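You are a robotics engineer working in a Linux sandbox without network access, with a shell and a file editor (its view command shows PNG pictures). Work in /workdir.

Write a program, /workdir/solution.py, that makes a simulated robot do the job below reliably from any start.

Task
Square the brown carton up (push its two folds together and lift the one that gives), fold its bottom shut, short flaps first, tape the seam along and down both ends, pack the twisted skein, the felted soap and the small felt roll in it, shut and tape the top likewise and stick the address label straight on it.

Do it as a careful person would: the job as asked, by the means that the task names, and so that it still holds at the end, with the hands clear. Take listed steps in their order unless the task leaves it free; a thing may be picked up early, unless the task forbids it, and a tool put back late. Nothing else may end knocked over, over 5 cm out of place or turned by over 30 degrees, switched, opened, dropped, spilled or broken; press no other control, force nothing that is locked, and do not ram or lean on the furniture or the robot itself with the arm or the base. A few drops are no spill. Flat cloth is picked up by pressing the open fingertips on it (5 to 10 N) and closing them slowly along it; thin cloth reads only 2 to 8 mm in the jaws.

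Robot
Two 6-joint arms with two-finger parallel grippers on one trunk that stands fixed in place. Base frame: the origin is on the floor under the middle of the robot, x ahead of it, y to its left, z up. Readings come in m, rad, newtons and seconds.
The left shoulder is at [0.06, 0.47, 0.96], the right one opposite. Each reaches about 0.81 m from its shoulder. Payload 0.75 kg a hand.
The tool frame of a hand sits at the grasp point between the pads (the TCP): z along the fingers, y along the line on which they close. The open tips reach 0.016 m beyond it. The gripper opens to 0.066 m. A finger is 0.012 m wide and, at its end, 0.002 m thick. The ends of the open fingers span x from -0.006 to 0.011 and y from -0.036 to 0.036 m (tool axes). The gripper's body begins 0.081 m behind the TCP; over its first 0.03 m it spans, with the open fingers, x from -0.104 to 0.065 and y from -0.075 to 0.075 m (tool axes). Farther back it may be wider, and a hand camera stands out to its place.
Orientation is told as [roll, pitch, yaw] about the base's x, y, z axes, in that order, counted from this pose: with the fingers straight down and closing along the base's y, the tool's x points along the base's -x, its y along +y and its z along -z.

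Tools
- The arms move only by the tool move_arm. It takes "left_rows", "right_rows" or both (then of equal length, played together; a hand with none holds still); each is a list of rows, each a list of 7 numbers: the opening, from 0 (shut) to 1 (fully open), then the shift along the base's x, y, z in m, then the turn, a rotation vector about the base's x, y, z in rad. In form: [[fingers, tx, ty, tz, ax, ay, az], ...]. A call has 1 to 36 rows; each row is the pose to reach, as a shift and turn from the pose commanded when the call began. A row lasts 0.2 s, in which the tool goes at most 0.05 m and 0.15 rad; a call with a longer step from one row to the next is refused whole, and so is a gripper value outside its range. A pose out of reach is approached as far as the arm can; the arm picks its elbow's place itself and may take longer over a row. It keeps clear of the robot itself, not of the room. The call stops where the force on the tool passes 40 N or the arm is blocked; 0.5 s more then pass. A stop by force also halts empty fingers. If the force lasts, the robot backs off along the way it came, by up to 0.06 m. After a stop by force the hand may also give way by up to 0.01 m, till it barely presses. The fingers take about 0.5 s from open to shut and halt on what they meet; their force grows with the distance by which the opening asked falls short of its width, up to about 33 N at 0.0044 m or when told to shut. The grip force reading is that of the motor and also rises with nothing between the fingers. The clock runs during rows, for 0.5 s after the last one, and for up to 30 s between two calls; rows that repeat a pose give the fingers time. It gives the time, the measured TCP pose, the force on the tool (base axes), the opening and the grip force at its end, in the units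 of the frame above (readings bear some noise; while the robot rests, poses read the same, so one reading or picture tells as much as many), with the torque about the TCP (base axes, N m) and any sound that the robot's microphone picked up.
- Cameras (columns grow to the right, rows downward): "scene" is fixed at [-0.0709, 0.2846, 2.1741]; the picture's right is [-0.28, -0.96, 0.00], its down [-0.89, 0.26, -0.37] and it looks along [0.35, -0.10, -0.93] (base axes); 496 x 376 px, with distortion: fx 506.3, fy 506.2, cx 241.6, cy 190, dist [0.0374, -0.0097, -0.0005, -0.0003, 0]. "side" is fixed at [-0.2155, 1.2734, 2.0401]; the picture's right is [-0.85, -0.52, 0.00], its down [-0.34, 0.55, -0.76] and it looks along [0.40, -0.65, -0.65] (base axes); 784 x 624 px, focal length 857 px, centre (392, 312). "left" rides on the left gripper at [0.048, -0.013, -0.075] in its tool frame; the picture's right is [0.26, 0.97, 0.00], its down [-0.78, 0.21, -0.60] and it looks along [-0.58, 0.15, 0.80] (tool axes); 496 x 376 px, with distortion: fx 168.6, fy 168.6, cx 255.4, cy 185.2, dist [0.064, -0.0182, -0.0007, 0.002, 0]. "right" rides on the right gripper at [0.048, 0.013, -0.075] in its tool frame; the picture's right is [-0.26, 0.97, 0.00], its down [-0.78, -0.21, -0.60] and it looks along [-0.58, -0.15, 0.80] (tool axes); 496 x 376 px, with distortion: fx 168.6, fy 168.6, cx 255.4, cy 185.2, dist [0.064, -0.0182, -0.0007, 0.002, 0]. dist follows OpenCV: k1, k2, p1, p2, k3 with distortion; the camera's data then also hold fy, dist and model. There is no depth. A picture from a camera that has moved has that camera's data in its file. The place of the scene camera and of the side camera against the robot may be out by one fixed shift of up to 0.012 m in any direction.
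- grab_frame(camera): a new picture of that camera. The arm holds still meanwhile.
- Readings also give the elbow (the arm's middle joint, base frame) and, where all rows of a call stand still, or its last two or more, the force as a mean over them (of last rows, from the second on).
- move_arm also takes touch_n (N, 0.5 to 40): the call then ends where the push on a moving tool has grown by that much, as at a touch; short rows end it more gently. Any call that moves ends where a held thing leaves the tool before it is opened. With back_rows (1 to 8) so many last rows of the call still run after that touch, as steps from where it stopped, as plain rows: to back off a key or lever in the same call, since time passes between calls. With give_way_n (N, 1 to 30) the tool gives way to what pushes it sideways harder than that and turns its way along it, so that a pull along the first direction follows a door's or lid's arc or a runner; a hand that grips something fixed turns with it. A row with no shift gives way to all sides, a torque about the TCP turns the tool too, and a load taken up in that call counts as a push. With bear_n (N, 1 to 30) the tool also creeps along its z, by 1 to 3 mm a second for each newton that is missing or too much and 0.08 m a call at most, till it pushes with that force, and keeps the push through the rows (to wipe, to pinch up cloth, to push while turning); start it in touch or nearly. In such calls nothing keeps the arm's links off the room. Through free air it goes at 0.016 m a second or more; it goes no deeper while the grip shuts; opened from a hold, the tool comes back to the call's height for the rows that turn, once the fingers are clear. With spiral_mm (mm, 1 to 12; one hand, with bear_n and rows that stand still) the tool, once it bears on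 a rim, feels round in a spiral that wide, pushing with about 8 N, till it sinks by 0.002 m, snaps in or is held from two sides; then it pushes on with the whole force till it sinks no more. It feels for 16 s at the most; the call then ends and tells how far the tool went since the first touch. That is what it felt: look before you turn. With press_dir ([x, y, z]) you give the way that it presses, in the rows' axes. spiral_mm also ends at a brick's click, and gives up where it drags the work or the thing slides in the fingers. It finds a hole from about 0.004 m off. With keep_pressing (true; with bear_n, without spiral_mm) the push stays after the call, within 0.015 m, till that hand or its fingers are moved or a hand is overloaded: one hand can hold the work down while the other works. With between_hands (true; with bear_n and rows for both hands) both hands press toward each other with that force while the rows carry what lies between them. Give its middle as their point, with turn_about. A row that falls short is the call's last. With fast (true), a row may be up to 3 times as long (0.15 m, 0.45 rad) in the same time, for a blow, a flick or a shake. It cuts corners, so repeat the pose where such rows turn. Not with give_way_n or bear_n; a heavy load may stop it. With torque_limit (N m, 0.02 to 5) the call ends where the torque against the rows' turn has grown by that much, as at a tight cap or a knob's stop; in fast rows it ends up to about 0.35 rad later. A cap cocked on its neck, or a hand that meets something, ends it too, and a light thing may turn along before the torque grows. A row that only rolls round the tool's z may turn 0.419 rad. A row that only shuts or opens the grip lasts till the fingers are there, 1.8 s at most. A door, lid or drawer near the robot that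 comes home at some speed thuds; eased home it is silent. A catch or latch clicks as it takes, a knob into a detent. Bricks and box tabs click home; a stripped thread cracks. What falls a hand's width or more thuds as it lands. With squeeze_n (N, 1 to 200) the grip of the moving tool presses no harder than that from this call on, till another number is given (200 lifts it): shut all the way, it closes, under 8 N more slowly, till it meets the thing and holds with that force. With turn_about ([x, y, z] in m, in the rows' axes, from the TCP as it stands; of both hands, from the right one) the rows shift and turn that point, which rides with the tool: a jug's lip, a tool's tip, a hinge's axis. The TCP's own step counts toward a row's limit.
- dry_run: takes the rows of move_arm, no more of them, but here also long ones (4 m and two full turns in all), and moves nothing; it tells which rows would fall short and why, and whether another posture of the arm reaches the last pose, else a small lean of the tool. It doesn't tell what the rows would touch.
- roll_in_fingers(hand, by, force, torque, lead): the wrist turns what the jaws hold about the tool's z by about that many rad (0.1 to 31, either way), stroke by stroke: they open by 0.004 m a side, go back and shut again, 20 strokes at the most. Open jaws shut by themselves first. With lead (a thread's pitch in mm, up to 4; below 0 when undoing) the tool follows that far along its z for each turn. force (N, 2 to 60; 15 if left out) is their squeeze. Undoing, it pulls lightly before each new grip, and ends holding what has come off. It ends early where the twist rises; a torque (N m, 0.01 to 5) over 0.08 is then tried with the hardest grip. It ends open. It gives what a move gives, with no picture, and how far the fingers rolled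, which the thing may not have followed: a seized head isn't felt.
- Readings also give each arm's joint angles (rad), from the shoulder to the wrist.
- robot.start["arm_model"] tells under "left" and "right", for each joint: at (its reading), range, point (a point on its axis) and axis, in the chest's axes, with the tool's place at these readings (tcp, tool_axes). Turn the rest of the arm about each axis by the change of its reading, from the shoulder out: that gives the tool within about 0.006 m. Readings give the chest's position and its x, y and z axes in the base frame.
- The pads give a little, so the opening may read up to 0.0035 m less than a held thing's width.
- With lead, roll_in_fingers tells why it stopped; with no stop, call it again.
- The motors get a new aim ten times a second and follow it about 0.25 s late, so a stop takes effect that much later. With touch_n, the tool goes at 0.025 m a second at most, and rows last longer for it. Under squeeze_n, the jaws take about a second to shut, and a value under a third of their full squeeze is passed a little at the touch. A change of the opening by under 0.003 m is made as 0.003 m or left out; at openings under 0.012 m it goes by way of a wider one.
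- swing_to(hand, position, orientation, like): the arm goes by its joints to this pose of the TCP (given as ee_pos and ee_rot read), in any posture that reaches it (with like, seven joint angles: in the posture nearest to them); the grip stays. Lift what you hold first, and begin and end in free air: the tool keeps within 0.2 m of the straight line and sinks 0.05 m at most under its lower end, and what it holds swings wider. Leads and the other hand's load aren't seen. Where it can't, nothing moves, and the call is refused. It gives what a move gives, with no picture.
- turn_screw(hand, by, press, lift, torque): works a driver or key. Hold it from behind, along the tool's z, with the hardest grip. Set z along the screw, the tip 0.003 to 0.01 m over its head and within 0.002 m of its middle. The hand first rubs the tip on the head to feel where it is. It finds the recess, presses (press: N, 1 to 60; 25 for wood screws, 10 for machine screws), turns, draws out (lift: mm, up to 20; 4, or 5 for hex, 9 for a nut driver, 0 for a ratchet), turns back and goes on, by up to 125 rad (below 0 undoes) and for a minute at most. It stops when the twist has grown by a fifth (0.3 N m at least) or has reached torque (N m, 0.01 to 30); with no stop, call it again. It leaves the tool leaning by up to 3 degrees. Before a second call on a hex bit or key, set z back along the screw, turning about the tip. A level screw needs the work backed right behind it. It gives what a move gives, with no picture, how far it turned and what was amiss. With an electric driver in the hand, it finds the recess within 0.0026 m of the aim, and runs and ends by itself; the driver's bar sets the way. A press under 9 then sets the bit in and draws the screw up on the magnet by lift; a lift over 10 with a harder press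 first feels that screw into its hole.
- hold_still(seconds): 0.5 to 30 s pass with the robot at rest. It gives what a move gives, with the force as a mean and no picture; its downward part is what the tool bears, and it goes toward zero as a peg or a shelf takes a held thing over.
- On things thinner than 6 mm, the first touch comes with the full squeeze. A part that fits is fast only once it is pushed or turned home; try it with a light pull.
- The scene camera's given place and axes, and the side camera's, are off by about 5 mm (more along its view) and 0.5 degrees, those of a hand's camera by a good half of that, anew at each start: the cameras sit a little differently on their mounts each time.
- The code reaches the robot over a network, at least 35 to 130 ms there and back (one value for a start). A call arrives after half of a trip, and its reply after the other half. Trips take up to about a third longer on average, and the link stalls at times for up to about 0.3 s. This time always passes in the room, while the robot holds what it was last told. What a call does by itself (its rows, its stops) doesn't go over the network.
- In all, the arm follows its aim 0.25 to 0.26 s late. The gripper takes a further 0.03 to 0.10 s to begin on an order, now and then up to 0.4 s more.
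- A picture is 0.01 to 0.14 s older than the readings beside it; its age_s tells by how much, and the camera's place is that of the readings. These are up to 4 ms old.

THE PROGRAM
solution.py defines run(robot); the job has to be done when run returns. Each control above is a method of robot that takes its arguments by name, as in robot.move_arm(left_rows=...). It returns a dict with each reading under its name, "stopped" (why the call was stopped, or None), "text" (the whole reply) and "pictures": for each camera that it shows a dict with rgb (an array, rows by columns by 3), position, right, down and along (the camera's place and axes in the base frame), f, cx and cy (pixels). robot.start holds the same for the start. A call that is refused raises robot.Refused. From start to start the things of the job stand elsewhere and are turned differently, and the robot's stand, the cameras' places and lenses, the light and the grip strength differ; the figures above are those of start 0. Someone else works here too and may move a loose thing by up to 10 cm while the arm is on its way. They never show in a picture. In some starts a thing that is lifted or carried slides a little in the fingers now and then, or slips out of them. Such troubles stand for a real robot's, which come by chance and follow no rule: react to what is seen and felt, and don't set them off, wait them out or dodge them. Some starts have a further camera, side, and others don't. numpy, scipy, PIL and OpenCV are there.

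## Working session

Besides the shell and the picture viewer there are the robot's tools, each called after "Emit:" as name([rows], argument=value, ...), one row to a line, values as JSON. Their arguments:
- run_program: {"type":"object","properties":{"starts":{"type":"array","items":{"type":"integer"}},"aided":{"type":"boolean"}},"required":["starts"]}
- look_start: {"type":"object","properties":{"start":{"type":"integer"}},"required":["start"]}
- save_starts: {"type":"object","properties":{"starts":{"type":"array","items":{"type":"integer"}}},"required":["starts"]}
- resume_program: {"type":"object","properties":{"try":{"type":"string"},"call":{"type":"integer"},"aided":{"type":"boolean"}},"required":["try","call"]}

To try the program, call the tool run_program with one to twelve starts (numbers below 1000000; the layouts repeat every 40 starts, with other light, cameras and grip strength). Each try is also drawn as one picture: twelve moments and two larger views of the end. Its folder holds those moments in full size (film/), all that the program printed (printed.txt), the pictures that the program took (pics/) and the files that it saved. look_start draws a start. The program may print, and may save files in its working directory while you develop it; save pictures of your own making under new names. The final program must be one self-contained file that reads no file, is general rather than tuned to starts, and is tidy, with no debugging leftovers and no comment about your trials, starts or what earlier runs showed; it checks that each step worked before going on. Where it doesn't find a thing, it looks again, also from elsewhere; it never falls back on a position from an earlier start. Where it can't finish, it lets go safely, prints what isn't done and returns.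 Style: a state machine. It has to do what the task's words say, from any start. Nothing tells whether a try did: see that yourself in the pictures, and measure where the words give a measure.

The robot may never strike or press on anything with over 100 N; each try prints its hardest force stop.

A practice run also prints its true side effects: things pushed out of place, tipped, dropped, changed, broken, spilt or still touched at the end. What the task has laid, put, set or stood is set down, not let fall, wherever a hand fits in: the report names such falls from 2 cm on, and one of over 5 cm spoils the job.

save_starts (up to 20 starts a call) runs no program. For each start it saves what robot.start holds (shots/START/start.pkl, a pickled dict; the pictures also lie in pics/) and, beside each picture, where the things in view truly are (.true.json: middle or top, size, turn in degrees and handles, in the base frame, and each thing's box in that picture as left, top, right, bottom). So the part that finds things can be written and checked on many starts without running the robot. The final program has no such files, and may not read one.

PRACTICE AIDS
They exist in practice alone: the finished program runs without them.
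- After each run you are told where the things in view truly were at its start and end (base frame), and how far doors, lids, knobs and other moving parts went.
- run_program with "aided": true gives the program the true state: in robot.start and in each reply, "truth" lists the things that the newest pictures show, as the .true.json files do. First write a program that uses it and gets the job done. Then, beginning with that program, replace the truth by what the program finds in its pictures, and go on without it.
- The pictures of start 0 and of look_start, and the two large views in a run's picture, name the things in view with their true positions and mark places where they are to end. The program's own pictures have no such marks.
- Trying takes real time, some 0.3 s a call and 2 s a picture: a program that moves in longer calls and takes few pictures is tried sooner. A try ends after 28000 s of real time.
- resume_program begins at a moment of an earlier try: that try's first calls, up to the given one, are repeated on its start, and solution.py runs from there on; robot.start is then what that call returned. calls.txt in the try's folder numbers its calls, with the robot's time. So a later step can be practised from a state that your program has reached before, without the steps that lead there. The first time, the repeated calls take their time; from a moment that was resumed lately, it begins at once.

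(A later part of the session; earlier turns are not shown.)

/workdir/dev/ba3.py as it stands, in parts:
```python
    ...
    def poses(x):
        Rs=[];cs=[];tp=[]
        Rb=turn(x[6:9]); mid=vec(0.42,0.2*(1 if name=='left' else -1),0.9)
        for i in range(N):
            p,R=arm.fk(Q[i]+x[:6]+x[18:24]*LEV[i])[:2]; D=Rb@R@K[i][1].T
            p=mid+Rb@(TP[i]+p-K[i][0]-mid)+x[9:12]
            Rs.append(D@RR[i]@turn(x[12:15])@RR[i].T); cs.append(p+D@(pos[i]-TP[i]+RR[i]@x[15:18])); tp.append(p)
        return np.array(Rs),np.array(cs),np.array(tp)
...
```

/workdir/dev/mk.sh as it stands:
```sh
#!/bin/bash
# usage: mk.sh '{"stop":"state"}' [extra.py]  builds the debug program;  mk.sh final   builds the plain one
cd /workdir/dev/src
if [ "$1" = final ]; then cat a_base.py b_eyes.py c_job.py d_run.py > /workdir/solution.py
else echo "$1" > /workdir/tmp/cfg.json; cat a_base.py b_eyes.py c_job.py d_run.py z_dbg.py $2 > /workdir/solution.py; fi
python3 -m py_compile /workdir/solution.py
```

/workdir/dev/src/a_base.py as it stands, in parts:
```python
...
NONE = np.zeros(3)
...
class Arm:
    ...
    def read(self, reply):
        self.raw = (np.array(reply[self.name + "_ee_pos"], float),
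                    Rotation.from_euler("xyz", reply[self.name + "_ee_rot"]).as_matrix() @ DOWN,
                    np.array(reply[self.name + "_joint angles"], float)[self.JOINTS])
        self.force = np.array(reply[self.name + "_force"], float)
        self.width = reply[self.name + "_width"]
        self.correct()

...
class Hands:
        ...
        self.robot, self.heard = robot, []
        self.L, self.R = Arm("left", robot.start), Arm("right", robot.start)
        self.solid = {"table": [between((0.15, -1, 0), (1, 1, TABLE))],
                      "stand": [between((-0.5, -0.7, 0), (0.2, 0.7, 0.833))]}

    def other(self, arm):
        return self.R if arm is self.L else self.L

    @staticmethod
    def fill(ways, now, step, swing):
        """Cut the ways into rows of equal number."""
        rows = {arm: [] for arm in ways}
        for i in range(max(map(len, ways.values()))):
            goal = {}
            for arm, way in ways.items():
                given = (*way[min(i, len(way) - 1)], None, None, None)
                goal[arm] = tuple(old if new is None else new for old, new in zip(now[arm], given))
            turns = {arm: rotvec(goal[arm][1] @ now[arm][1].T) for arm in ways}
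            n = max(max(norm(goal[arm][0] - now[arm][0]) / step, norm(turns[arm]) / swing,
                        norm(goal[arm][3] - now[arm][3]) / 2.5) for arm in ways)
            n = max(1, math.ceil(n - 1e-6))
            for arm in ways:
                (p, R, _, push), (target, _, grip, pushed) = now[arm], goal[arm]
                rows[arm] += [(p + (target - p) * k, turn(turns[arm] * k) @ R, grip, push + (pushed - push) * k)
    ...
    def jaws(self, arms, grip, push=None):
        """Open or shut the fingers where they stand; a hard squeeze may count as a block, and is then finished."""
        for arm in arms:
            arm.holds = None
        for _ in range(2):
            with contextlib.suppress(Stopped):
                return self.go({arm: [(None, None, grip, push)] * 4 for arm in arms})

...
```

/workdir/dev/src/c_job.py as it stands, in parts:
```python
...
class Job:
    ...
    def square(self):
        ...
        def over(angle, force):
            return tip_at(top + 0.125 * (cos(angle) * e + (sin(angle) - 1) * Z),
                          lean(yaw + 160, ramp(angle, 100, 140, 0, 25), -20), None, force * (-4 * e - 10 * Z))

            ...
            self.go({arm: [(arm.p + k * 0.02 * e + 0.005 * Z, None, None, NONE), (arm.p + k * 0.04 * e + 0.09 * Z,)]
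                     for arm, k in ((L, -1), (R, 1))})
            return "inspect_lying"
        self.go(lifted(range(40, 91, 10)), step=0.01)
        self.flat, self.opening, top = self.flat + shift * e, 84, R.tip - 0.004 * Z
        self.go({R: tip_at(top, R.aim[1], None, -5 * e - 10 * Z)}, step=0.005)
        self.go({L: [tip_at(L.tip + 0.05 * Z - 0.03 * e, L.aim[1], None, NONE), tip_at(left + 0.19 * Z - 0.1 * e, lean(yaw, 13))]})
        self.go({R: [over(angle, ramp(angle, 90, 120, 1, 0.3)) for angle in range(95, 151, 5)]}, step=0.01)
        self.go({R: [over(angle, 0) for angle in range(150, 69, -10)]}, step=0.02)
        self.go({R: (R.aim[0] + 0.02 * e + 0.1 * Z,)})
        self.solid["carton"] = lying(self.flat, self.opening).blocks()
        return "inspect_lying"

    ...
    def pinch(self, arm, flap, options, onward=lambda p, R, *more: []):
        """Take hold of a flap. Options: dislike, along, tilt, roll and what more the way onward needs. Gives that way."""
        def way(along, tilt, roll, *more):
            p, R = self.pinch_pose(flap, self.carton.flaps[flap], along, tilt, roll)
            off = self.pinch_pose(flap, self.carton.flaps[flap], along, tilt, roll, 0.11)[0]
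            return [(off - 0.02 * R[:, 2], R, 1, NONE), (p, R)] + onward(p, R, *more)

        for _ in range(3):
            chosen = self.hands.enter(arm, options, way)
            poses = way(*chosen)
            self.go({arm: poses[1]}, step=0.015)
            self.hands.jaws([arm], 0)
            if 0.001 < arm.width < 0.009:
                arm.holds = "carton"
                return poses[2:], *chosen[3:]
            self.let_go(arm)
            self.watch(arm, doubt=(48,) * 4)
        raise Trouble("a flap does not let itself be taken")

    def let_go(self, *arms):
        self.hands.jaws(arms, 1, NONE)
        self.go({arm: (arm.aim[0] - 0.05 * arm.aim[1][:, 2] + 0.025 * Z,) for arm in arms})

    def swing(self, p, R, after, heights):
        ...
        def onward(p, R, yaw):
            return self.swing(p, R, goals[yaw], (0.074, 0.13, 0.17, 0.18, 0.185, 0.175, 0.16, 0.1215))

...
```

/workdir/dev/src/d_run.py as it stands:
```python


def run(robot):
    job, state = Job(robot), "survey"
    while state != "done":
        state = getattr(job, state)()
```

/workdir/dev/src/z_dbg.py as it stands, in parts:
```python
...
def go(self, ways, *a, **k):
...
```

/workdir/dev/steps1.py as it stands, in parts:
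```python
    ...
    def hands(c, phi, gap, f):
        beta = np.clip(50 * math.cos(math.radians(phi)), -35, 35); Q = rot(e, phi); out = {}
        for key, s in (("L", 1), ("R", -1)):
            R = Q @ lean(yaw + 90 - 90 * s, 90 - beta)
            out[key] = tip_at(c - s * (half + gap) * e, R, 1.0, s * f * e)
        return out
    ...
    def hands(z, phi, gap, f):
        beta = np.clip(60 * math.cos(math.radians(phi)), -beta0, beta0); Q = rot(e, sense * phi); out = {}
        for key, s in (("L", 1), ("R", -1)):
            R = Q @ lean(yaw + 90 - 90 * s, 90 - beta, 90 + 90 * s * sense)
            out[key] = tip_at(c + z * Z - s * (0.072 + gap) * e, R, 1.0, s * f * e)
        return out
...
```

Emit:
run_program(starts=[0,21,22], aided=true)

```text
start 0: the program ran to its end; ended at 125 s after 76 calls; force stops 0; side effects: none; picture: runs/067_start0/film.png
truly, at the start (base frame, m): brown carton middle [0.495, 0.122, 0.742], turned -85.0 degrees; twisted skein middle [0.518, 0.536, 0.758], turned 175.0 degrees; brown carton inside top [0.451, 0.119, 0.813], turned -85.0 degrees; felted soap middle [0.387, 0.399, 0.756], turned 102.0 degrees; small felt roll middle [0.474, 0.335, 0.759], turned -74.0 degrees; address label middle [0.499, -0.385, 0.815], turned -81.0 degrees; leaflet middle [0.709, 0.42, 0.887], turned -88.0 degrees; brown carton left bottom flap middle [0.41, 0.15, 0.748], turned to 0.0 degrees (shut 90.0, open 0.0); brown carton left wall middle [0.492, 0.157, 0.748], turned to 2.0 degrees (shut 90.0, open 0.0); brown carton back bottom flap middle [0.421, -0.024, 0.751], turned to 0.0 degrees (shut 90.0, open 0.0); brown carton left top flap middle [0.574, 0.164, 0.748], turned to 0.0 degrees (shut 90.0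, open 0.0); brown carton front bottom flap middle [0.409, 0.115, 0.742], turned to 0.0 degrees (shut 90.0, open 0.0); brown carton front top flap middle [0.581, 0.13, 0.742], turned to 0.0 degrees (shut 90.0, open 0.0); brown carton back wall middle [0.507, -0.017, 0.751], turned to 178.0 degrees (shut 90.0, open 0.0); teal tape gun middle [0.531, -0.195, 0.769], turned -3.0 degrees; brown carton back top flap middle [0.593, -0.01, 0.751], turned to 0.0 degrees (shut 90.0, open 0.0)
truly, at the end (base frame, m): brown carton middle [0.351, 0.021, 0.861], turned -57.0 degrees; twisted skein middle [0.518, 0.536, 0.758], turned 175.0 degrees; brown carton inside top [0.412, 0.06, 0.906], turned -57.0 degrees; felted soap middle [0.387, 0.399, 0.756], turned 102.0 degrees; small felt roll middle [0.474, 0.335, 0.759], turned -74.0 degrees; address label middle [0.499, -0.385, 0.815], turned -81.0 degrees; brown carton left bottom flap middle [0.364, 0.13, 0.944], turned to 0.7 degrees (shut 90.0, open 0.0); brown carton right bottom flap middle [0.478, -0.051, 0.944], turned to -0.0 degrees (shut 90.0, open 0.0); brown carton left wall middle [0.364, 0.13, 0.861], turned to 71.9 degrees (shut 90.0, open 0.0); brown carton front bottom flap middle [0.351, 0.021, 0.948], turned to 0.0 degrees (shut 90.0, open 0.0); brown carton back bottom flap middle [0.491, 0.059, 0.948], turned to -1.4 degrees (shut 90.0, open 0.0); brown carton right wall middle [0.478, -0.051, 0.861], turned to 71.9 degrees (shut 90.0, open 0.0); brown carton left top flap middle [0.364, 0.13, 0.779], turned to -0.0 degrees (shut 90.0, open 0.0); brown carton back wall middle [0.49, 0.058, 0.861], turned to 108.1 degrees (shut 90.0, open 0.0); brown carton right top flap middle [0.478, -0.051, 0.779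], turned to -0.0 degrees (shut 90.0, open 0.0); brown carton front top flap middle [0.352, 0.022, 0.775], turned to 1.6 degrees (shut 90.0, open 0.0)
truly, parts that move: brown carton left bottom flap turns from 90 (shut) to 0 (open) degrees: 0 at the start, -3.6 to 0.9 on the way, 0.7 at the end; brown carton left wall turns from 90 (shut) to 0 (open) degrees: 2 at the start, 2 to 135 on the way, 71.9 at the end; brown carton back bottom flap turns from 90 (shut) to 0 (open) degrees: 0 at the start, -1.4 to 0 on the way, -1.4 at the end; brown carton left top flap turns from 90 (shut) to 0 (open) degrees: 0 at the start, 0 to 0 on the way, -0 at the end; brown carton front bottom flap turns from 90 (shut) to 0 (open) degrees: 0 at the start, 0 to 0 on the way, 0 at the end; brown carton front top flap turns from 90 (shut) to 0 (open) degrees: 0 at the start, 0 to 1.9 on the way, 1.6 at the end; brown carton back wall turns from 90 (shut) to 0 (open) degrees: 178 at the start, 45 to 178 on the way, 108.1 at the end; brown carton back top flap turns from 90 (shut) to 0 (open) degrees: 0 at the start, -0.1 to 0 on the way, -0.1 at the end
  fit 76 bottom up 0.416 0.040 -57 sh-16 q0.88 -5,1,-0@3/-0 -5,2,-0@-0/-1 -6,-0,-0@-3/1 -4,-1,-0@1/0 1s
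survey@0 make_room@31 inspect_lying@37 make_room@41 square@41 inspect_lying@61 stand_up@65 fold_short@76 -> fold_short

start 21: the program ran to its end; ended at 123 s after 76 calls; force stops 0; side effects: none; picture: runs/067_start21/film.png
truly, at the start (base frame, m): brown carton middle [0.483, 0.067, 0.742], turned -98.0 degrees; twisted skein middle [0.428, 0.463, 0.758], turned -109.0 degrees; brown carton inside top [0.438, 0.073, 0.813], turned -98.0 degrees; felted soap middle [0.462, 0.316, 0.756], turned -43.0 degrees; small felt roll middle [0.585, 0.368, 0.759], turned 101.0 degrees; address label middle [0.571, -0.427, 0.815], turned -76.0 degrees; brown carton back bottom flap middle [0.378, -0.06, 0.751], turned to 0.0 degrees (shut 90.0, open 0.0); brown carton back wall middle [0.464, -0.072, 0.751], turned to 178.0 degrees (shut 90.0, open 0.0); brown carton front bottom flap middle [0.397, 0.079, 0.742], turned to 0.0 degrees (shut 90.0, open 0.0); brown carton left bottom flap middle [0.406, 0.113, 0.748], turned to 0.0 degrees (shut 90.0, open 0.0); brown carton back top flap middle [0.549, -0.083, 0.751], turned to 0.0 degrees (shut 90.0, open 0.0); brown carton left wall middle [0.487, 0.102, 0.748], turned to 2.0 degrees (shut 90.0, open 0.0); brown carton front top flap middle [0.568, 0.055, 0.742], turned to 0.0 degrees (shut 90.0, open 0.0); brown carton left top flap middle [0.569, 0.091, 0.748], turned to 0.0 degrees (shut 90.0, open 0.0); leaflet middle [0.734, 0.32, 0.887], turned -90.0 degrees; teal tape gun middle [0.603, -0.22, 0.769], turned 20.0 degrees
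truly, at the end (base frame, m): brown carton middle [0.347, 0.023, 0.861], turned -61.0 degrees; twisted skein middle [0.428, 0.463, 0.758], turned -109.0 degrees; brown carton inside top [0.409, 0.058, 0.906], turned -61.0 degrees; felted soap middle [0.462, 0.316, 0.756], turned -43.0 degrees; small felt roll middle [0.585, 0.368, 0.759], turned 101.0 degrees; address label middle [0.571, -0.427, 0.815], turned -76.0 degrees; brown carton left bottom flap middle [0.365, 0.132, 0.944], turned to 1.4 degrees (shut 90.0, open 0.0); brown carton right bottom flap middle [0.468, -0.054, 0.944], turned to -0.0 degrees (shut 90.0, open 0.0); brown carton front bottom flap middle [0.347, 0.023, 0.948], turned to 0.1 degrees (shut 90.0, open 0.0); brown carton left wall middle [0.364, 0.133, 0.861], turned to 73.2 degrees (shut 90.0, open 0.0); brown carton right wall middle [0.469, -0.054, 0.861], turned to 73.2 degrees (shut 90.0, open 0.0); brown carton back bottom flap middle [0.487, 0.056, 0.948], turned to -1.4 degrees (shut 90.0, open 0.0); brown carton left top flap middle [0.364, 0.133, 0.779], turned to 0.0 degrees (shut 90.0, open 0.0); brown carton back wall middle [0.486, 0.056, 0.861], turned to 106.8 degrees (shut 90.0, open 0.0); brown carton right top flap middle [0.468, -0.054, 0.779], turned to -0.0 degrees (shut 90.0, open 0.0); brown carton front top flap middle [0.347, 0.024, 0.775], turned to 1.6 degrees (shut 90.0, open 0.0)
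truly, parts that move: brown carton back bottom flap turns from 90 (shut) to 0 (open) degrees: 0 at the start, -1.4 to 0 on the way, -1.4 at the end; brown carton back wall turns from 90 (shut) to 0 (open) degrees: 178 at the start, 45 to 178 on the way, 106.8 at the end; brown carton front bottom flap turns from 90 (shut) to 0 (open) degrees: 0 at the start, 0 to 0.1 on the way, 0.1 at the end; brown carton left bottom flap turns from 90 (shut) to 0 (open) degrees: 0 at the start, -3.2 to 2 on the way, 1.4 at the end; brown carton back top flap turns from 90 (shut) to 0 (open) degrees: 0 at the start, 0 to 0.1 on the way, 0.1 at the end; brown carton left wall turns from 90 (shut) to 0 (open) degrees: 2 at the start, 2 to 135 on the way, 73.2 at the end; brown carton front top flap turns from 90 (shut) to 0 (open) degrees: 0 at the start, 0 to 2 on the way, 1.6 at the end; brown carton left top flap turns from 90 (shut) to 0 (open) degrees: 0 at the start, 0 to 0 on the way, 0 at the end
  REACH let_go:1164 left short 0.033 to [0.418 0.128 1.008] q [0.54 0.91 0.43 0.7  2.17 1.1 ]
  fit 76 bottom up 0.417 0.039 -61 sh-15 q0.85 1,-1,-0@-0/-0 1,-0,-0@2/-1 1,-1,-0@5/1 0,-2,-0@-0/0 1s
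survey@0 make_room@31 inspect_lying@37 make_room@41 square@41 inspect_lying@61 stand_up@65 fold_short@76 -> fold_short

start 22: the program ran to its end; ended at 112 s after 66 calls; force stops 0; side effects: none; picture: runs/067_start22/film.png
truly, at the start (base frame, m): brown carton middle [0.387, 0.214, 0.742], turned -90.0 degrees; twisted skein middle [0.315, 0.48, 0.758], turned -86.0 degrees; brown carton inside top [0.342, 0.214, 0.813], turned -90.0 degrees; felted soap middle [0.4, 0.569, 0.756], turned 125.0 degrees; small felt roll middle [0.471, 0.401, 0.759], turned -5.0 degrees; address label middle [0.445, -0.31, 0.815], turned -90.0 degrees; brown carton back bottom flap middle [0.301, 0.074, 0.751], turned to 0.0 degrees (shut 90.0, open 0.0); brown carton back wall middle [0.387, 0.074, 0.751], turned to 178.0 degrees (shut 90.0, open 0.0); brown carton front bottom flap middle [0.301, 0.214, 0.742], turned to 0.0 degrees (shut 90.0, open 0.0); brown carton back top flap middle [0.473, 0.074, 0.751], turned to 0.0 degrees (shut 90.0, open 0.0); brown carton left bottom flap middle [0.305, 0.249, 0.748], turned to 0.0 degrees (shut 90.0, open 0.0); teal tape gun middle [0.439, -0.144, 0.769], turned 6.0 degrees; brown carton left wall middle [0.387, 0.249, 0.748], turned to 2.0 degrees (shut 90.0, open 0.0); brown carton front top flap middle [0.473, 0.214, 0.742], turned to 0.0 degrees (shut 90.0, open 0.0); brown carton left top flap middle [0.469, 0.249, 0.748], turned to 0.0 degrees (shut 90.0, open 0.0); leaflet middle [0.634, 0.42, 0.887], turned -90.0 degrees
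truly, at the end (base frame, m): brown carton middle [0.291, 0.07, 0.861], turned -83.0 degrees; twisted skein middle [0.315, 0.48, 0.758], turned -86.0 degrees; brown carton inside top [0.362, 0.079, 0.906], turned -83.0 degrees; felted soap middle [0.4, 0.569, 0.756], turned 125.0 degrees; small felt roll middle [0.471, 0.401, 0.759], turned -5.0 degrees; address label middle [0.445, -0.31, 0.815], turned -90.0 degrees; brown carton left bottom flap middle [0.35, 0.175, 0.944], turned to 0.4 degrees (shut 90.0, open 0.0); brown carton right bottom flap middle [0.375, -0.037, 0.944], turned to -0.0 degrees (shut 90.0, open 0.0); brown carton left wall middle [0.35, 0.175, 0.861], turned to 82.0 degrees (shut 90.0, open 0.0); brown carton front bottom flap middle [0.291, 0.07, 0.948], turned to 0.1 degrees (shut 90.0, open 0.0); brown carton right wall middle [0.375, -0.037, 0.861], turned to 82.0 degrees (shut 90.0, open 0.0); brown carton back bottom flap middle [0.435, 0.068, 0.948], turned to -1.4 degrees (shut 90.0, open 0.0); brown carton left top flap middle [0.35, 0.175, 0.779], turned to -0.0 degrees (shut 90.0, open 0.0); brown carton right top flap middle [0.375, -0.037, 0.779], turned to -0.0 degrees (shut 90.0, open 0.0); brown carton back wall middle [0.434, 0.068, 0.861], turned to 98.0 degrees (shut 90.0, open 0.0); teal tape gun middle [0.439, -0.144, 0.769], turned 6.0 degrees
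truly, parts that move: brown carton back bottom flap turns from 90 (shut) to 0 (open) degrees: 0 at the start, -1.4 to 0 on the way, -1.4 at the end; brown carton back wall turns from 90 (shut) to 0 (open) degrees: 178 at the start, 45 to 178 on the way, 98 at the end; brown carton front bottom flap turns from 90 (shut) to 0 (open) degrees: 0 at the start, 0 to 0.1 on the way, 0.1 at the end; brown carton back top flap turns from 90 (shut) to 0 (open) degrees: 0 at the start, 0 to 0 on the way, 0 at the end; brown carton left bottom flap turns from 90 (shut) to 0 (open) degrees: 0 at the start, -3.5 to 1.3 on the way, 0.4 at the end; brown carton left wall turns from 90 (shut) to 0 (open) degrees: 2 at the start, 2 to 135 on the way, 82 at the end; brown carton front top flap turns from 90 (shut) to 0 (open) degrees: 0 at the start, 0 to 6.3 on the way, 1 at the end; brown carton left top flap turns from 90 (shut) to 0 (open) degrees: 0 at the start, 0 to 0 on the way, -0 at the end
  REACH let_go:1164 left short 0.045 to [0.422 0.139 1.001] q [0.56 0.92 0.43 0.59 2.19 0.87]
  fit 66 bottom up 0.357 0.073 -85 sh-8 q0.86 -8,3,-0@4/-0 -5,2,-0@-2/-1 -3,4,-0@1/0 -6,6,-0@3/0 1s
survey@0 make_room@31 square@31 inspect_lying@51 stand_up@55 fold_short@66 -> fold_short
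```

```bash
cd /workdir/dev/src && python3 - <<'EOF'
s = open('c_job.py').read()
s = s.replace('''        self.go({R: [over(angle, 0) for angle in range(150, 69, -10)]}, step=0.02)
        self.go({R: (R.aim[0] + 0.02 * e + 0.1 * Z,)})
''', '''        self.go({R: [over(angle, 0) for angle in range(150, 99, -10)] + [(top + 0.06 * Z,), (top + 0.1 * Z + 0.02 * e,)]}, step=0.02)
''')
s = s.replace('''            return [(off - 0.02 * R[:, 2], R, 1, NONE), (p, R)] + onward(p, R, *more)
''', '''            poses = [(off - 0.02 * R[:, 2], R, 1, NONE), (p, R)] + onward(p, R, *more)
            return poses + [self.withdrawn(*poses[-1])]
''')
s = s.replace("return poses[2:], *chosen[3:]", "return poses[2:-1], *chosen[3:]")
s = s.replace('''    def let_go(self, *arms):
        self.hands.jaws(arms, 1, NONE)
        self.go({arm: (arm.aim[0] - 0.05 * arm.aim[1][:, 2] + 0.025 * Z,) for arm in arms})
''', '''    @staticmethod
    def withdrawn(p, R):
        return p - 0.035 * R[:, 2] + 0.025 * Z, R

    def let_go(self, *arms):
        self.hands.jaws(arms, 1, NONE)
        self.go({arm: self.withdrawn(*arm.aim) for arm in arms})
''')
open('c_job.py', 'w').write(s)
EOF
cd /workdir; dev/mk.sh '{"fits":1,"stop":"take_gun"}'
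```

```text
(no output)
```

Emit:
resume_program(try="067_start22", call=66, aided=true)

```text
start 22: the program ran to its end; ended at 207 s after 60 calls; force stops 0; side effects: order left bottom is still touched; order right bottom is still touched; picture: runs/068_start22/film.png
truly, at the start (base frame, m): brown carton middle [0.387, 0.214, 0.742], turned -90.0 degrees; twisted skein middle [0.315, 0.48, 0.758], turned -86.0 degrees; brown carton inside top [0.342, 0.214, 0.813], turned -90.0 degrees; felted soap middle [0.4, 0.569, 0.756], turned 125.0 degrees; small felt roll middle [0.471, 0.401, 0.759], turned -5.0 degrees; address label middle [0.445, -0.31, 0.815], turned -90.0 degrees; brown carton back bottom flap middle [0.301, 0.074, 0.751], turned to 0.0 degrees (shut 90.0, open 0.0); brown carton back wall middle [0.387, 0.074, 0.751], turned to 178.0 degrees (shut 90.0, open 0.0); brown carton front bottom flap middle [0.301, 0.214, 0.742], turned to 0.0 degrees (shut 90.0, open 0.0); brown carton back top flap middle [0.473, 0.074, 0.751], turned to 0.0 degrees (shut 90.0, open 0.0); brown carton left bottom flap middle [0.305, 0.249, 0.748], turned to 0.0 degrees (shut 90.0, open 0.0); teal tape gun middle [0.439, -0.144, 0.769], turned 6.0 degrees; brown carton left wall middle [0.387, 0.249, 0.748], turned to 2.0 degrees (shut 90.0, open 0.0); brown carton front top flap middle [0.473, 0.214, 0.742], turned to 0.0 degrees (shut 90.0, open 0.0); brown carton left top flap middle [0.469, 0.249, 0.748], turned to 0.0 degrees (shut 90.0, open 0.0); leaflet middle [0.634, 0.42, 0.887], turned -90.0 degrees
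truly, at the end (base frame, m): brown carton middle [0.24, 0.163, 0.861], turned -108.0 degrees; twisted skein middle [0.315, 0.48, 0.758], turned -86.0 degrees; brown carton inside top [0.309, 0.141, 0.906], turned -108.0 degrees; felted soap middle [0.4, 0.569, 0.756], turned 125.0 degrees; small felt roll middle [0.471, 0.401, 0.759], turned -5.0 degrees; address label middle [0.445, -0.31, 0.815], turned -90.0 degrees; brown carton right bottom flap middle [0.287, 0.07, 0.908], turned to 90.4 degrees (shut 90.0, open 0.0); brown carton back bottom flap middle [0.383, 0.11, 0.947], turned to -12.7 degrees (shut 90.0, open 0.0); brown carton back wall middle [0.375, 0.113, 0.861], turned to 92.8 degrees (shut 90.0, open 0.0); brown carton left bottom flap middle [0.334, 0.22, 0.937], turned to 36.0 degrees (shut 90.0, open 0.0); brown carton front bottom flap middle [0.23, 0.166, 0.946], turned to -17.9 degrees (shut 90.0, open 0.0); brown carton right wall middle [0.275, 0.036, 0.861], turned to 87.2 degrees (shut 90.0, open 0.0); brown carton left wall middle [0.341, 0.239, 0.861], turned to 87.2 degrees (shut 90.0, open 0.0); brown carton back top flap middle [0.371, 0.114, 0.775], turned to 6.1 degrees (shut 90.0, open 0.0); brown carton front top flap middle [0.241, 0.163, 0.775], turned to 1.3 degrees (shut 90.0, open 0.0); brown carton right top flap middle [0.274, 0.035, 0.779], turned to -1.4 degrees (shut 90.0, open 0.0)
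truly, parts that move: brown carton back bottom flap turns from 90 (shut) to 0 (open) degrees: 0 at the start, -30.1 to 0 on the way, -12.7 at the end; brown carton back wall turns from 90 (shut) to 0 (open) degrees: 178 at the start, 45 to 178 on the way, 92.8 at the end; brown carton front bottom flap turns from 90 (shut) to 0 (open) degrees: 0 at the start, -34.8 to 0.1 on the way, -17.9 at the end; brown carton back top flap turns from 90 (shut) to 0 (open) degrees: 0 at the start, 0 to 16.3 on the way, 6.1 at the end; brown carton left bottom flap turns from 90 (shut) to 0 (open) degrees: 0 at the start, -3.5 to 62.3 on the way, 36 at the end; brown carton left wall turns from 90 (shut) to 0 (open) degrees: 2 at the start, 2 to 135 on the way, 87.2 at the end; brown carton front top flap turns from 90 (shut) to 0 (open) degrees: 0 at the start, -2.8 to 6.3 on the way, 1.3 at the end; brown carton left top flap turns from 90 (shut) to 0 (open) degrees: 0 at the start, -1.1 to 0 on the way, -1.1 at the end
resumed 067_start22/state066.key fold_short 0.002
  fit 76 bottom up 0.358 0.077 -90 sh-7 q0.86 -3,4,-1@2/-0 -4,5,-0@2/-2 -6,4,-1@1/0 -5,3,-1@4/0 1s
  fit 93 bottom up 0.388 0.095 -103 sh-11 q0.49 ? ? ? ? 1s
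  fit 97 bottom up 0.483 -0.049 -100 sh-7 q0.50 ? ? ? ? 1s
  fit 101 bottom up 0.400 0.133 -101 sh0 q0.54 ? ? -35,5,1@77/57 ? 1s
  fit 108 bottom up 0.360 0.090 -42 sh-6 q0.49 ? ? ? 22,-19,4@-2/-0 1s
  fit 112 bottom up 0.400 0.067 -36 sh-5 q0.48 ? ? ? ? 1s
  fit 116 bottom up 0.362 0.094 -37 sh-8 q0.54 ? ? ? 27,-18,4@-1/-0 1s
  fit 126 bottom up 0.336 0.090 -22 sh-3 q0.59 ? -8,43,-0@94/-13 -4,-34,-4@86/-18 30,-11,4@95/90 1s
fold_short@66 fold_long@101 -> take_gun
```

```bash
cd /workdir; cat runs/068_start22/log.txt | cut -c1-170
```

```text
== fold_short 66
  choose left [-0.03, 20.0, 0.0] [ 0.7  0.4  1.1  0.3  1.4 -0.8] 0.05
 [67 115s travel:454] l [0.43  0.101 1.026] e[0 0 0] r0 F[-6  6 -2] w0.0661
 [68 117s pinch:1153] l [0.429 0.095 0.947] e[1 1 0] r0 F[1 0 3] w0.0661
 [69 119s jaws:365] l [0.428 0.094 0.946] e[ 0  0 -1] r0 F[-1  2  2] w0.0023
 [70 121s set_down:1180] l [0.432 0.09  0.954] e[ 0 -1 -1] r0 F[-7  5 -2] w0.0023
 [71 121s set_down:1181] l [0.433 0.091 0.946] e[0 1 0] r0 F[-2  2  5] w0.0023
 [72 122s fold_short:1215] l [0.434 0.091 0.946] e[ 1  1 -1] r0 F[1 0 9] w0.0023
 [73 123s travel:454] r [ 0.311 -0.11   1.028] e[ 0 -1 -1] r0 F[-3 -4 -2] w0.0658
  fit 76 bottom up 0.358 0.077 -90 sh-7 q0.86 -3,4,-1@2/-0 -4,5,-0@2/-2 -6,4,-1@1/0 -5,3,-1@4/0 1s
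  choose right [10.0] [ 0.9  0.4  1.3 -0.2  1.4  1. ] 1.62
 [77 128s travel:454] r [ 0.377 -0.112  0.993] e[-1  0  0] r0 F[-5 -6 -2] w0.0658
 [78 129s fold_short:1224] r [ 0.377 -0.104  0.958] e[-2 -1  2] r0 F[0 0 2] w0.0658
 [79 132s fold_short:1225] r [ 0.385 -0.024  0.886] e[-2  3  2] r1 F[-1  0  4] w0.0655
 [80 133s fold_short:1226] r [ 0.383 -0.031  0.877] e[-3  2 -7] r1 F[ 6 12  0] w0.0136
 [81 135s jaws:365] r [ 0.383 -0.031  0.877] e[-3  2 -7] r1 F[ 2  4 -3] w0.0
 [82 136s jaws:365] l [0.433 0.092 0.942] e[ 1  2 -5] r1 F[0 0 0] w0.0655
 [83 137s let_go:1168] l [0.434 0.1   1.003] e[ 0 -2 -2] r0 F[ 1 -1 -2] w0.0655
 [84 140s travel:454] l [0.432 0.221 0.981] e[-1  1 -3] r1 F[ 8 -2 -1] w0.0426
 [85 141s fold_short:1234] l [0.438 0.212 0.969] e[ 5  2 15] r3 F[-2  5 18] w0.0426
 [86 145s fold_short:1235] l [0.429 0.122 0.93 ] e[ 5 -9 30] r4 F[-2  2 36] w0.0458
 [87 151s jaws:365] l [0.432 0.121 0.93 ] e[  8 -10  30] r5 F[-1 -3 32] w0.0348
 [88 153s jaws:365] r [ 0.385 -0.032  0.877] e[-2  1 -7] r1 F[ 0  2 -2] w0.0655
 [89 154s fold_short:1238] r [ 0.387 -0.025  0.994] e[0 2 0] r1 F[ -7 -10  -4] w0.0655
 [90 158s travel:454] r [ 0.31  -0.107  1.028] e[ 1  0 -1] r0 F[4 4 2] w0.0655
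  fit 93 bottom up 0.388 0.095 -103 sh-11 q0.49 ? ? ? ? 1s
 [94 163s travel:454] r [ 0.223 -0.058  1.028] e[ 0  0 -1] r0 F[ 1 -4 -2] w0.0655
  fit 97 bottom up 0.483 -0.049 -100 sh-7 q0.50 ? ? ? ? 1s
 [98 168s travel:454] r [ 0.393 -0.112  1.028] e[ 2 -1 -1] r1 F[-6 -4 -1] w0.0655
  fit 101 bottom up 0.400 0.133 -101 sh0 q0.54 ? ? -35,5,1@77/57 ? 1s
== fold_long 101
 [102 172s set_down:1180] l [0.38  0.157 0.924] e[20 -2 16] r8 F[ 7  0 20] w0.0035
 [103 173s set_down:1181] l [0.38  0.157 0.924] e[39  3 24] r20 F[ 7  0 21] w0.0035
 [104 174s fold_long:1247] l [0.38  0.157 0.924] e[39  3 24] r20 F[ 5  0 23] w0.0035
 [105 176s travel:454] r [ 0.31  -0.108  1.03 ] e[-1  1  1] r0 F[5 4 1] w0.0655
  fit 108 bottom up 0.360 0.090 -42 sh-6 q0.49 ? ? ? 22,-19,4@-2/-0 1s
 [109 180s travel:454] r [ 0.224 -0.06   1.03 ] e[-1  0  1] r0 F[ 1 -5 -3] w0.0655
  fit 112 bottom up 0.400 0.067 -36 sh-5 q0.48 ? ? ? ? 1s
 [113 185s travel:454] r [ 0.395 -0.115  1.029] e[ 1 -1 -1] r0 F[-5 -4 -3] w0.0655
  fit 116 bottom up 0.362 0.094 -37 sh-8 q0.54 ? ? ? 27,-18,4@-1/-0 1s
  choose right [45.0, -90.0] [ 1.1 -0.   2.1  0.1  0.3 -1.7] 0.23
 [117 189s travel:454] r [ 0.29  -0.056  0.964] e[1 1 0] r0 F[ 4  6 -1] w0.0655
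 [118 194s fold_long:1260] r [0.336 0.035 0.907] e[ 2  3 14] r2 F[-2 -5 24] w0.0661
 [119 195s jaws:365] l [0.362 0.143 0.92 ] e[ 21 -11  20] r22 F[ 0 -3 12] w0.0655
 [120 196s fold_long:1270] l [0.358 0.159 0.959] e[20  3  1] r19 F[ 1 -1 -4] w0.0661
 [121 201s fold_long:1271] l [0.325 0.114 0.898] e[ 17  13 -16] r19 F[ 0 -3  6] w0.0389
 [122 203s fold_long:1272] r [ 0.3   -0.024  0.955] e[-1  0 -1] r0 F[ 2  6 -2] w0.0655
 [123 207s travel:454] r [ 0.31  -0.11   1.029] e[-1  0  0] r0 F[ 1  2 -3] w0.0655
  fit 126 bottom up 0.336 0.090 -22 sh-3 q0.59 ? -8,43,-0@94/-13 -4,-34,-4@86/-18 30,-11,4@95/90 1s
```

View /workdir/runs/068_start22/film.png

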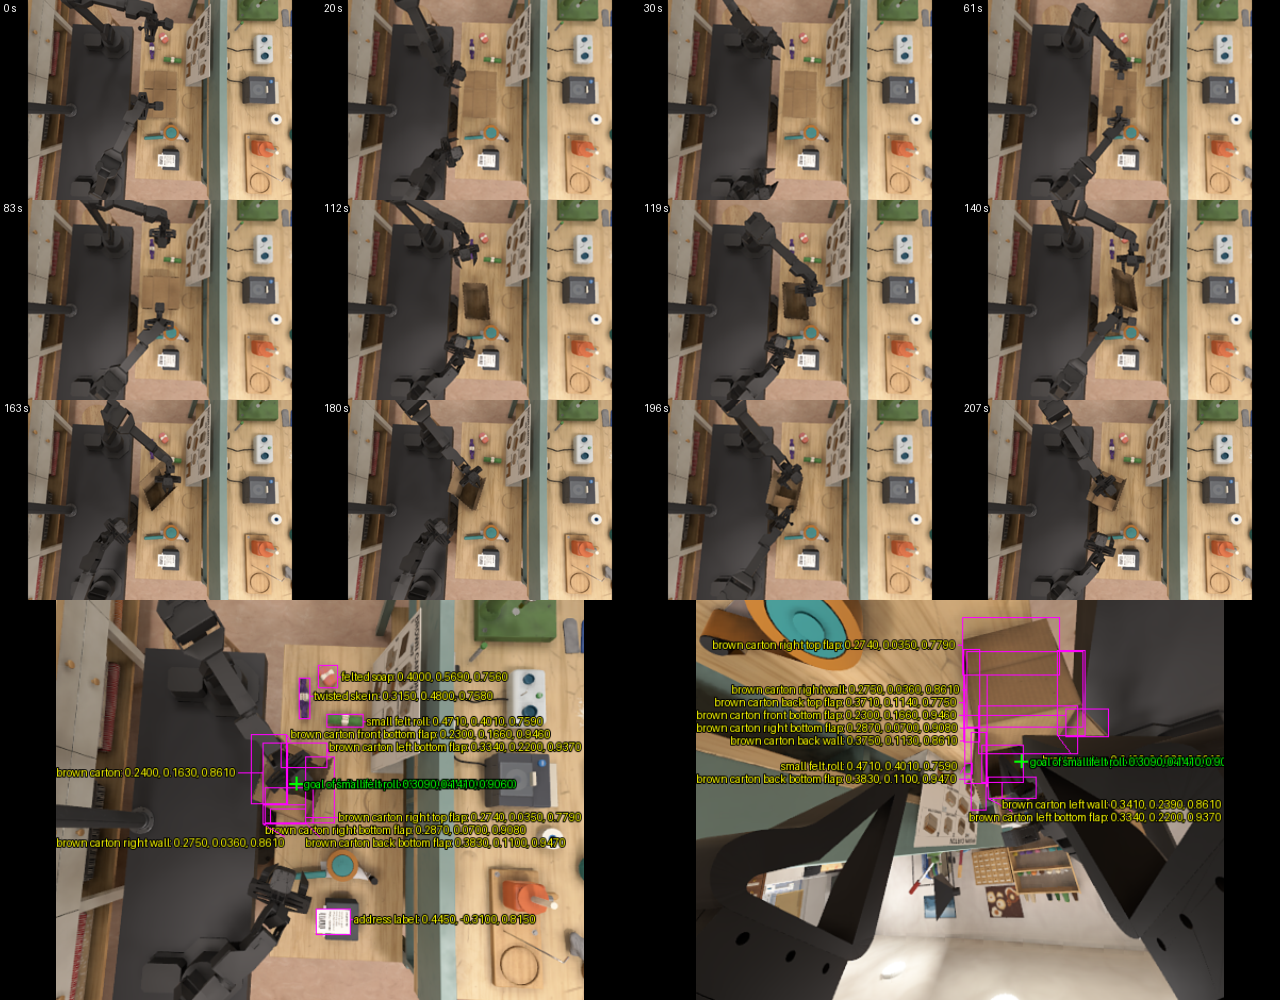

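```bash
cd /workdir/dev; ls -lt e1[5-9].py e2*.py | head -20; for f in e22 e23 e24 e25 e26; do echo "## $f"; cat $f.py | cut -c1-260; done
```

```text
-rw-r--r-- 1 agent agent 2219 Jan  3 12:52 e29.py
-rw-r--r-- 1 agent agent 1229 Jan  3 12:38 e28.py
-rw-r--r-- 1 agent agent  863 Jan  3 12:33 e27.py
-rw-r--r-- 1 agent agent 1026 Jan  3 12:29 e26.py
-rw-r--r-- 1 agent agent 1292 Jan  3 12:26 e25.py
-rw-r--r-- 1 agent agent 1094 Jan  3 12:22 e24.py
-rw-r--r-- 1 agent agent  638 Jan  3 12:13 e23.py
-rw-r--r-- 1 agent agent  909 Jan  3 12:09 e22.py
-rw-r--r-- 1 agent agent 1065 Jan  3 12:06 e21.py
-rw-r--r-- 1 agent agent 1202 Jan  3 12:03 e20.py
-rw-r--r-- 1 agent agent  669 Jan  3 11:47 e19.py
-rw-r--r-- 1 agent agent  521 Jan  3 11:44 e18.py
-rw-r--r-- 1 agent agent  585 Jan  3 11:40 e17.py
-rw-r--r-- 1 agent agent 1182 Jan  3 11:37 e16.py
-rw-r--r-- 1 agent agent  452 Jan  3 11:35 e15.py
-rw-r--r-- 1 agent agent 1357 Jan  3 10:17 e2.py
## e22
def run(robot):
    b = Hands(robot); b.L.grip = 0; b.R.grip = 0.5
    b.go(R=(b.R.p - 0.003 * Z, None, None, -15 * Z)); b.show("press"); b.tr()
    let_go(b, "L", 0.06)
    c, ya, yb = frame(b); print(c, ya, yb); b.tr()
    n = heading(ya + 90)
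    push_long(b, "L", c - 0.07 * n + 0.171 * Z, n, (20, 45, 70, 90))
    b.go(L=(b.L.p + 0.09 * Z - 0.03 * n,), R=(b.R.p + 0.09 * Z + 0.03 * n, None, None, 0 * Z), free="LR"); b.tr()
    b.go(R=(b.R.p - 0.12 * Y,), free="R")
    c, ya, yb = frame(b); print(c, ya, yb); a = heading(ya + 180)
    R = lean(azimuth(a), 40)
    def at(z, grip, f=0):
        return tip_at(c - 0.06 * a + (0.175 + z) * Z, R, grip, -f * Z)
    b.travel(L=at(0.09, 1)); b.joints(); b.go(L=at(0.05, 1), free="L")
    for z, g, f in ((0.025, 1, 3), (0.01, 1, 8), (0, 1, 15), (0, 0.6, 15), (0, 0.6, 20)):
        b.go(L=at(z, g, f), step=0.008); b.show((z, g, f), "L"); b.tr()
    b.dump()
## e23
def run(robot):
    b = Hands(robot); b.L.grip = 0; b.R.grip = 0.5
    b.go(R=(b.R.p + 0.06 * Z - 0.07 * Y,), free="R")
    c, ya, yb = frame(b); print(c, ya, yb); b.tr()
    n = heading(ya - 90)
    vee(b, "R", c - 0.07 * n + 0.171 * Z, n, (90,), start=40)
    let_go(b, "L", 0.06)
    c, ya, yb = frame(b); print(c, ya, yb); b.tr()
    n = heading(ya + 90)
    vee(b, "L", c - 0.07 * n + 0.171 * Z, n, (20, 45, 70, 90))
    a = heading(ya + 180)
    for d in (0.02, -0.02, 0):
        b.go(L=(b.L.aim[0] + 0 * a, None, None, -12 * Z + 300 * d * a), step=0.005); b.show(f"{d} {tang(b.L, a):.1f} {tang(b.R, a):.1f}"); b.tr()
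    b.dump()
## e24
def run(robot):
    b = Hands(robot); b.L.push = b.R.push = 0 * Z
    c, ya, yb = frame(b); print(c, ya, yb)
    s = heading(ya); n = heading(ya + 90); top = c + 0.1745 * Z
    b.go(R=(b.R.p - 0.002 * Z, None, None, -12 * Z))
    b.go(L=(b.L.p + 0.07 * Z - 0.04 * n,), free="L"); b.tr()
    R = lean(ya + 180, 40)
    at = top + 0.07 * s
    b.travel(L=tip_at(at + 0.08 * Z - 0.02 * n, R, 0.6)); b.joints()
    b.go(L=tip_at(at + 0.04 * Z - 0.02 * n, R, 0.6), free="L"); b.show("over", "L"); b.tr()
    b.go(L=tip_at(at + 0.002 * Z, R, 0.6, -18 * Z), step=0.01); b.show("down", "L"); b.tr()
    b.go(R=(b.R.p + 0.08 * Z + 0.06 * n, None, None, 0 * Z), free="R"); b.show("alone", "L"); b.tr(); b.look("left")
    b.travel(R=(vec(0.42, -0.3, 0.95), lean(-6, 45), 1))
    h = take_gun(b)
    far = top - 0.119 * s
    b.go(R=(b.R.aim[0] + 0.12 * Z,), free="R")
    b.travel(R=h.at(far - 0.04 * s + 0.03 * Z, s, -70)); b.joints(); h.fix(tag="behind")
    b.go(R=h.at(far - 0.02 * s - 0.05 * Z, s, -70), free="R"); h.fix(tag="near wall"); b.look("left")
    print(repr(h.p), repr(h.R))
    b.dump()
## e25
def run(robot):
    b = Hands(robot); b.L.grip = 0.6; b.R.grip = 0; b.R.push = 3.5 * Z
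    c, ya, yb = frame(b); print(c, ya, yb)
    s = heading(ya); n = heading(ya + 90); top = c + 0.1745 * Z
    h = nominal(b); h.fix()
    far = top - 0.119 * s
    b.go(R=(b.R.aim[0] + 0.08 * Z,), free="R")
    b.travel(R=h.at(far - 0.02 * s - 0.03 * Z + 0.16 * n, s, -95)); b.joints(); h.fix(tag="beside")
    b.go(R=h.at(far - 0.02 * s - 0.05 * Z + 0.05 * n, s, -95), free="R"); h.fix(tag="near wall")
    b.go(R=h.at(far - 0.015 * s - 0.05 * Z, s, -95), free="R"); h.fix(tag="near wall"); b.joints()
    b.go(R=h.at(far - 0.01 * s - 0.05 * Z, s, -95), free="R"); h.fix(tag="near wall"); b.tr()
    b.go(R=(*h.at(far - 0.05 * Z, s, -95), None, 3.5 * Z + 5 * s), step=0.005); h.fix(False, "pressed"); b.tr()
    for z in (-0.03, -0.01):
        b.go(R=h.at(far + z * Z, s, -95), step=0.005); h.fix(False, f"{z}"); b.tr()
    edge = top - 0.107 * s
    b.go(R=[(*h.at(edge + 0.012 * d, s, -95), None, 3.5 * Z - 6 * d) for d in (-s, unit(Z - 2 * s), unit(Z - s), unit(2 * Z - s), Z)], step=0.005); h.fix(False, "edge"); b.tr()
    b.go(R=h.at(edge + 0.012 * Z + 0.05 * s, s, -95), step=0.008); h.fix(False, "top"); b.tr(); b.look("left"); print(list(b.truth))
    print(repr(h.p), repr(h.R))
    b.dump()
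## e26
def run(robot):
    b = Hands(robot); b.L.grip = 0.6; b.R.grip = 0; b.R.push = -2.5 * Z
    c, ya, yb = frame(b); print(c, ya, yb)
    s = heading(ya); n = heading(ya + 90); top = c + 0.1745 * Z
    h = nominal(b); h.fix()
    b.go(R=h.at(top + 0.012 * Z - 0.03 * s, s, -100), step=0.008); h.fix(False, "top"); b.tr()
    b.go(L=(b.L.p + 0.05 * Z - 0.05 * n, None, 1), free="L"); b.tr()
    vee(b, "L", c - 0.07 * n + 0.171 * Z - 0.03 * s, n, (90,), start=80, r=0.03)
    for x, psi in ((0.0, -115), (0.04, -135), (0.08, -150), (0.105, -160)):
        b.go(R=h.at(top + 0.012 * Z + x * s, s, psi), step=0.012); h.fix(True, f"{x}"); b.tr(); b.joints()
    edge = top + 0.107 * s
    b.go(R=[(*h.at(edge + 0.012 * d, s, -165), None, 3.5 * Z - 6 * d) for d in (Z, unit(2 * Z + s), unit(Z + s), unit(Z + 2 * s), s)], step=0.005); h.fix(True, "edge"); b.tr()
    for z in (-0.02, -0.05):
        b.go(R=h.at(edge + 0.012 * s + z * Z, s, -170), step=0.008); h.fix(False, f"{z}"); b.tr(); b.joints()
    b.look("scene")
    b.dump()
```

```bash
cd /workdir/dev; for f in e19 e20 e21 e27 e28; do echo "## $f"; cat $f.py | cut -c1-260; done; cd ..; grep -l "" runs/03[0-9]_start2/printed.txt | head -0; ls runs | head -50 | tr '\n' ' '
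```

```text
## e19
def run(robot):
    b = Hands(robot)
    c, ya, yb = frame(b); print(c, ya, yb)
    b.go(R=(b.R.p - 0.1 * Y,), free="R")
    p = c - 0.072 * heading(yb) - 0.03 * heading(ya) + 0.225 * Z; R = lean(ya + 180, 0)
    b.travel(L=(p + 0.08 * Z, R, 1)); b.joints(); b.go(L=(p, R), step=0.015); b.go(L=[(None, None, 0)] * 4)
    b.go(L=[(p + 0.01 * Z, R), (p + 0.01 * Z - 0.1 * Y + 0.02 * X, R), (p - 0.1 * Y + 0.02 * X, R, None, -4 * Z)], step=0.015)
    c, ya, yb = frame(b); print(c, ya, yb); b.tr()
    crease(b, "R", c + 0.105 * heading(ya) + 0.167 * Z, heading(yb + 90), heading(yb))
    let_go(b, "R", 0.12); b.tr()
    robot.hold_still(seconds=10); b.tr()
    b.dump()
## e20
def push_long(b, key, w, n, stops, r=0.055, tilt=55, grip=0.5):
    R = lean(azimuth(n), tilt)
    def at(th):
        t = math.radians(th); off = 0.005
        return tip_at(w + (r * math.sin(t) - off * math.cos(t)) * n + (r * math.cos(t) + off * math.sin(t)) * Z, R, grip)
    b.travel(**{key: (at(0)[0] - 0.05 * n + 0.05 * Z, R, grip)}); b.joints()
    b.go(**{key: (at(0)[0] - 0.03 * n, R)}, free=key)
    last = 0
    for end in stops:
        b.go(**{key: [at(t) for t in list(range(last, end, 10)) + [end]]}, step=0.012); last = end; b.show(f"{end} {tang(getattr(b, key), n):.1f}"); b.tr()
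def run(robot):
    b = Hands(robot); b.L.grip = 0
    c, ya, yb = frame(b); print(c, ya, yb)
    p, R = b.L.aim; goal = vec(0.38, 0, TABLE); angle = -190 - ya
    b.go(R=(b.R.p - 0.12 * Y,), free="R")
    b.go(L=[(c + (goal - c) * k + rot(Z, angle * k) @ (p - c) + np.interp(k, [0, 0.2, 0.8, 1], [0.01, 0.02, 0.02, 0]) * Z, rot(Z, angle * k) @ R) for k in np.linspace(0, 1, 11)], step=0.02); b.joints()
    b.go(L=(None, None, None, -5 * Z))
    c, ya, yb = frame(b); print(c, ya, yb); b.tr()
    n = heading(ya - 90)
    push_long(b, "R", c - 0.07 * n + 0.171 * Z, n, (10, 20, 30, 45, 60))
    b.dump()
## e21
def run(robot):
    b = Hands(robot); b.L.grip = 0
    c, ya, yb = frame(b); print(c, ya, yb)
    recrease(b, "R", c + 0.105 * heading(ya) + 0.167 * Z, heading(yb + 90), heading(yb))
    let_go(b, "L", 0.06)
    c, ya, yb = frame(b)
    recrease(b, "L", c - 0.105 * heading(ya) + 0.167 * Z, heading(yb - 90), heading(yb))
    let_go(b, "LR", 0.12); b.tr()
    b.go(R=(b.R.p - 0.12 * Y,), free="R")
    c, ya, yb = frame(b); print(c, ya, yb)
    p = c - 0.072 * heading(yb) + 0.225 * Z; R = lean(ya + 180, 0)
    b.travel(L=(p + 0.08 * Z, R, 1)); b.joints(); b.go(L=(p, R), step=0.015); b.go(L=[(None, None, 0)] * 4)
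    goal = vec(0.38, 0, TABLE); angle = -190 - ya
    b.go(L=[(c + (goal - c) * k + rot(Z, angle * k) @ (p - c) + np.interp(k, [0, 0.2, 0.8, 1], [0.01, 0.02, 0.02, 0]) * Z, rot(Z, angle * k) @ R) for k in np.linspace(0, 1, 11)], step=0.02); b.joints()
    b.go(L=(None, None, None, -5 * Z))
    c, ya, yb = frame(b); print(c, ya, yb); b.tr()
    n = heading(ya - 90)
    push_long(b, "R", c - 0.07 * n + 0.171 * Z, n, (20, 45, 70, 90))
    b.dump()
## e27
def run(robot):
    b = Hands(robot); b.L.grip = 0; b.R.grip = 0.5
    b.go(R=(b.R.p + 0.07 * Z - 0.09 * Y,), free="R")
    c, ya, yb = frame(b); print(c, ya, yb); b.tr()
    p, R = b.L.aim; goal = vec(0.37, 0.02, TABLE); angle = 155 - ya
    b.go(L=[(c + (goal - c) * k + rot(Z, angle * k) @ (p - c) + np.interp(k, [0, 0.2, 0.8, 1], [0.01, 0.02, 0.02, 0]) * Z, rot(Z, angle * k) @ R) for k in np.linspace(0, 1, 6)], step=0.02); b.joints()
    b.go(L=(None, None, None, -4 * Z))
    c, ya, yb = frame(b); print(c, ya, yb); b.tr()
    n = heading(ya - 90)
    vee(b, "R", c - 0.07 * n + 0.171 * Z - 0.02 * heading(ya), n, (90,), start=40)
    c, ya, yb = frame(b); print(c, ya, yb)
    straddle(b, c, ya)
    b.go(R=(b.R.aim[0] + 0.08 * Z - 0.06 * n, None, None, 0 * Z), free="R"); b.show("alone", "L"); b.tr()
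    h = take_gun(b)
    b.look("right")
    b.dump()
## e28
def run(robot):
    b = Hands(robot); b.L.grip = 0.6
    c, ya, yb = frame(b); print(c, ya, yb)
    s = heading(ya); n = heading(ya + 90); top = c + 0.1745 * Z
    h = take_gun(b); b.look("right")
    far = top - 0.119 * s
    b.go(R=(b.R.aim[0] + 0.08 * Z,), free="R")
    b.travel(R=h.at(far - 0.025 * s - 0.03 * Z + 0.16 * n, s, -90)); b.joints(); h.fix(tag="beside")
    b.go(R=h.at(far - 0.02 * s - 0.05 * Z + 0.03 * n, s, -90), free="R"); h.fix(tag="near wall")
    b.go(R=h.at(far - 0.01 * s - 0.055 * Z, s, -90), free="R"); h.fix(tag="near wall"); b.joints()
    b.go(R=(*h.at(far - 0.055 * Z, s, -90), None, 3.5 * Z + 3 * s), step=0.005); h.fix(False, f"pressed {tang(b.R, s):.1f}"); b.tr()
    for z in (-0.035, -0.015):
        b.go(R=h.at(far + z * Z, s, -90), step=0.005); h.fix(False, f"{z} {tang(b.R, s):.1f}"); b.tr()
    edge = top - 0.107 * s
    b.go(R=[(*h.at(edge + 0.012 * d, s, -90), None, 3.5 * Z - (3 + 5 * d[2]) * d) for d in (-s, unit(Z - 2 * s), unit(Z - s), unit(2 * Z - s), Z)], step=0.005); h.fix(False, "edge"); b.tr()
    b.go(R=h.at(edge + 0.012 * Z + 0.04 * s, s, -90), step=0.008); h.fix(False, f"top {tang(b.R, s):.1f}"); b.tr(); b.look("left"); b.look("right"); b.look("scene")
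    b.dump()
003_start0 004_start0 005_start0 006_start0 007_start0 008_start0 009_start0 010_start0 011_start1 011_start4 012_start1 013_start1 014_start1 015_start1 016_start1 017_start1 018_start1 019_start1 020_start1 021_start2 022_start2 023_start2 024_start2 025_start2 026_start2 027_start2 028_start2 029_start2 030_start2 031_start2 032_start2 033_start2 034_start2 035_start2 036_start2 037_start2 038_start2 039_start2 040_start2 041_start2 042_start2 043_start2 044_start2 045_start2 046_start2 047_start2 048_start2 049_start2 050_start2 051_start2 
```

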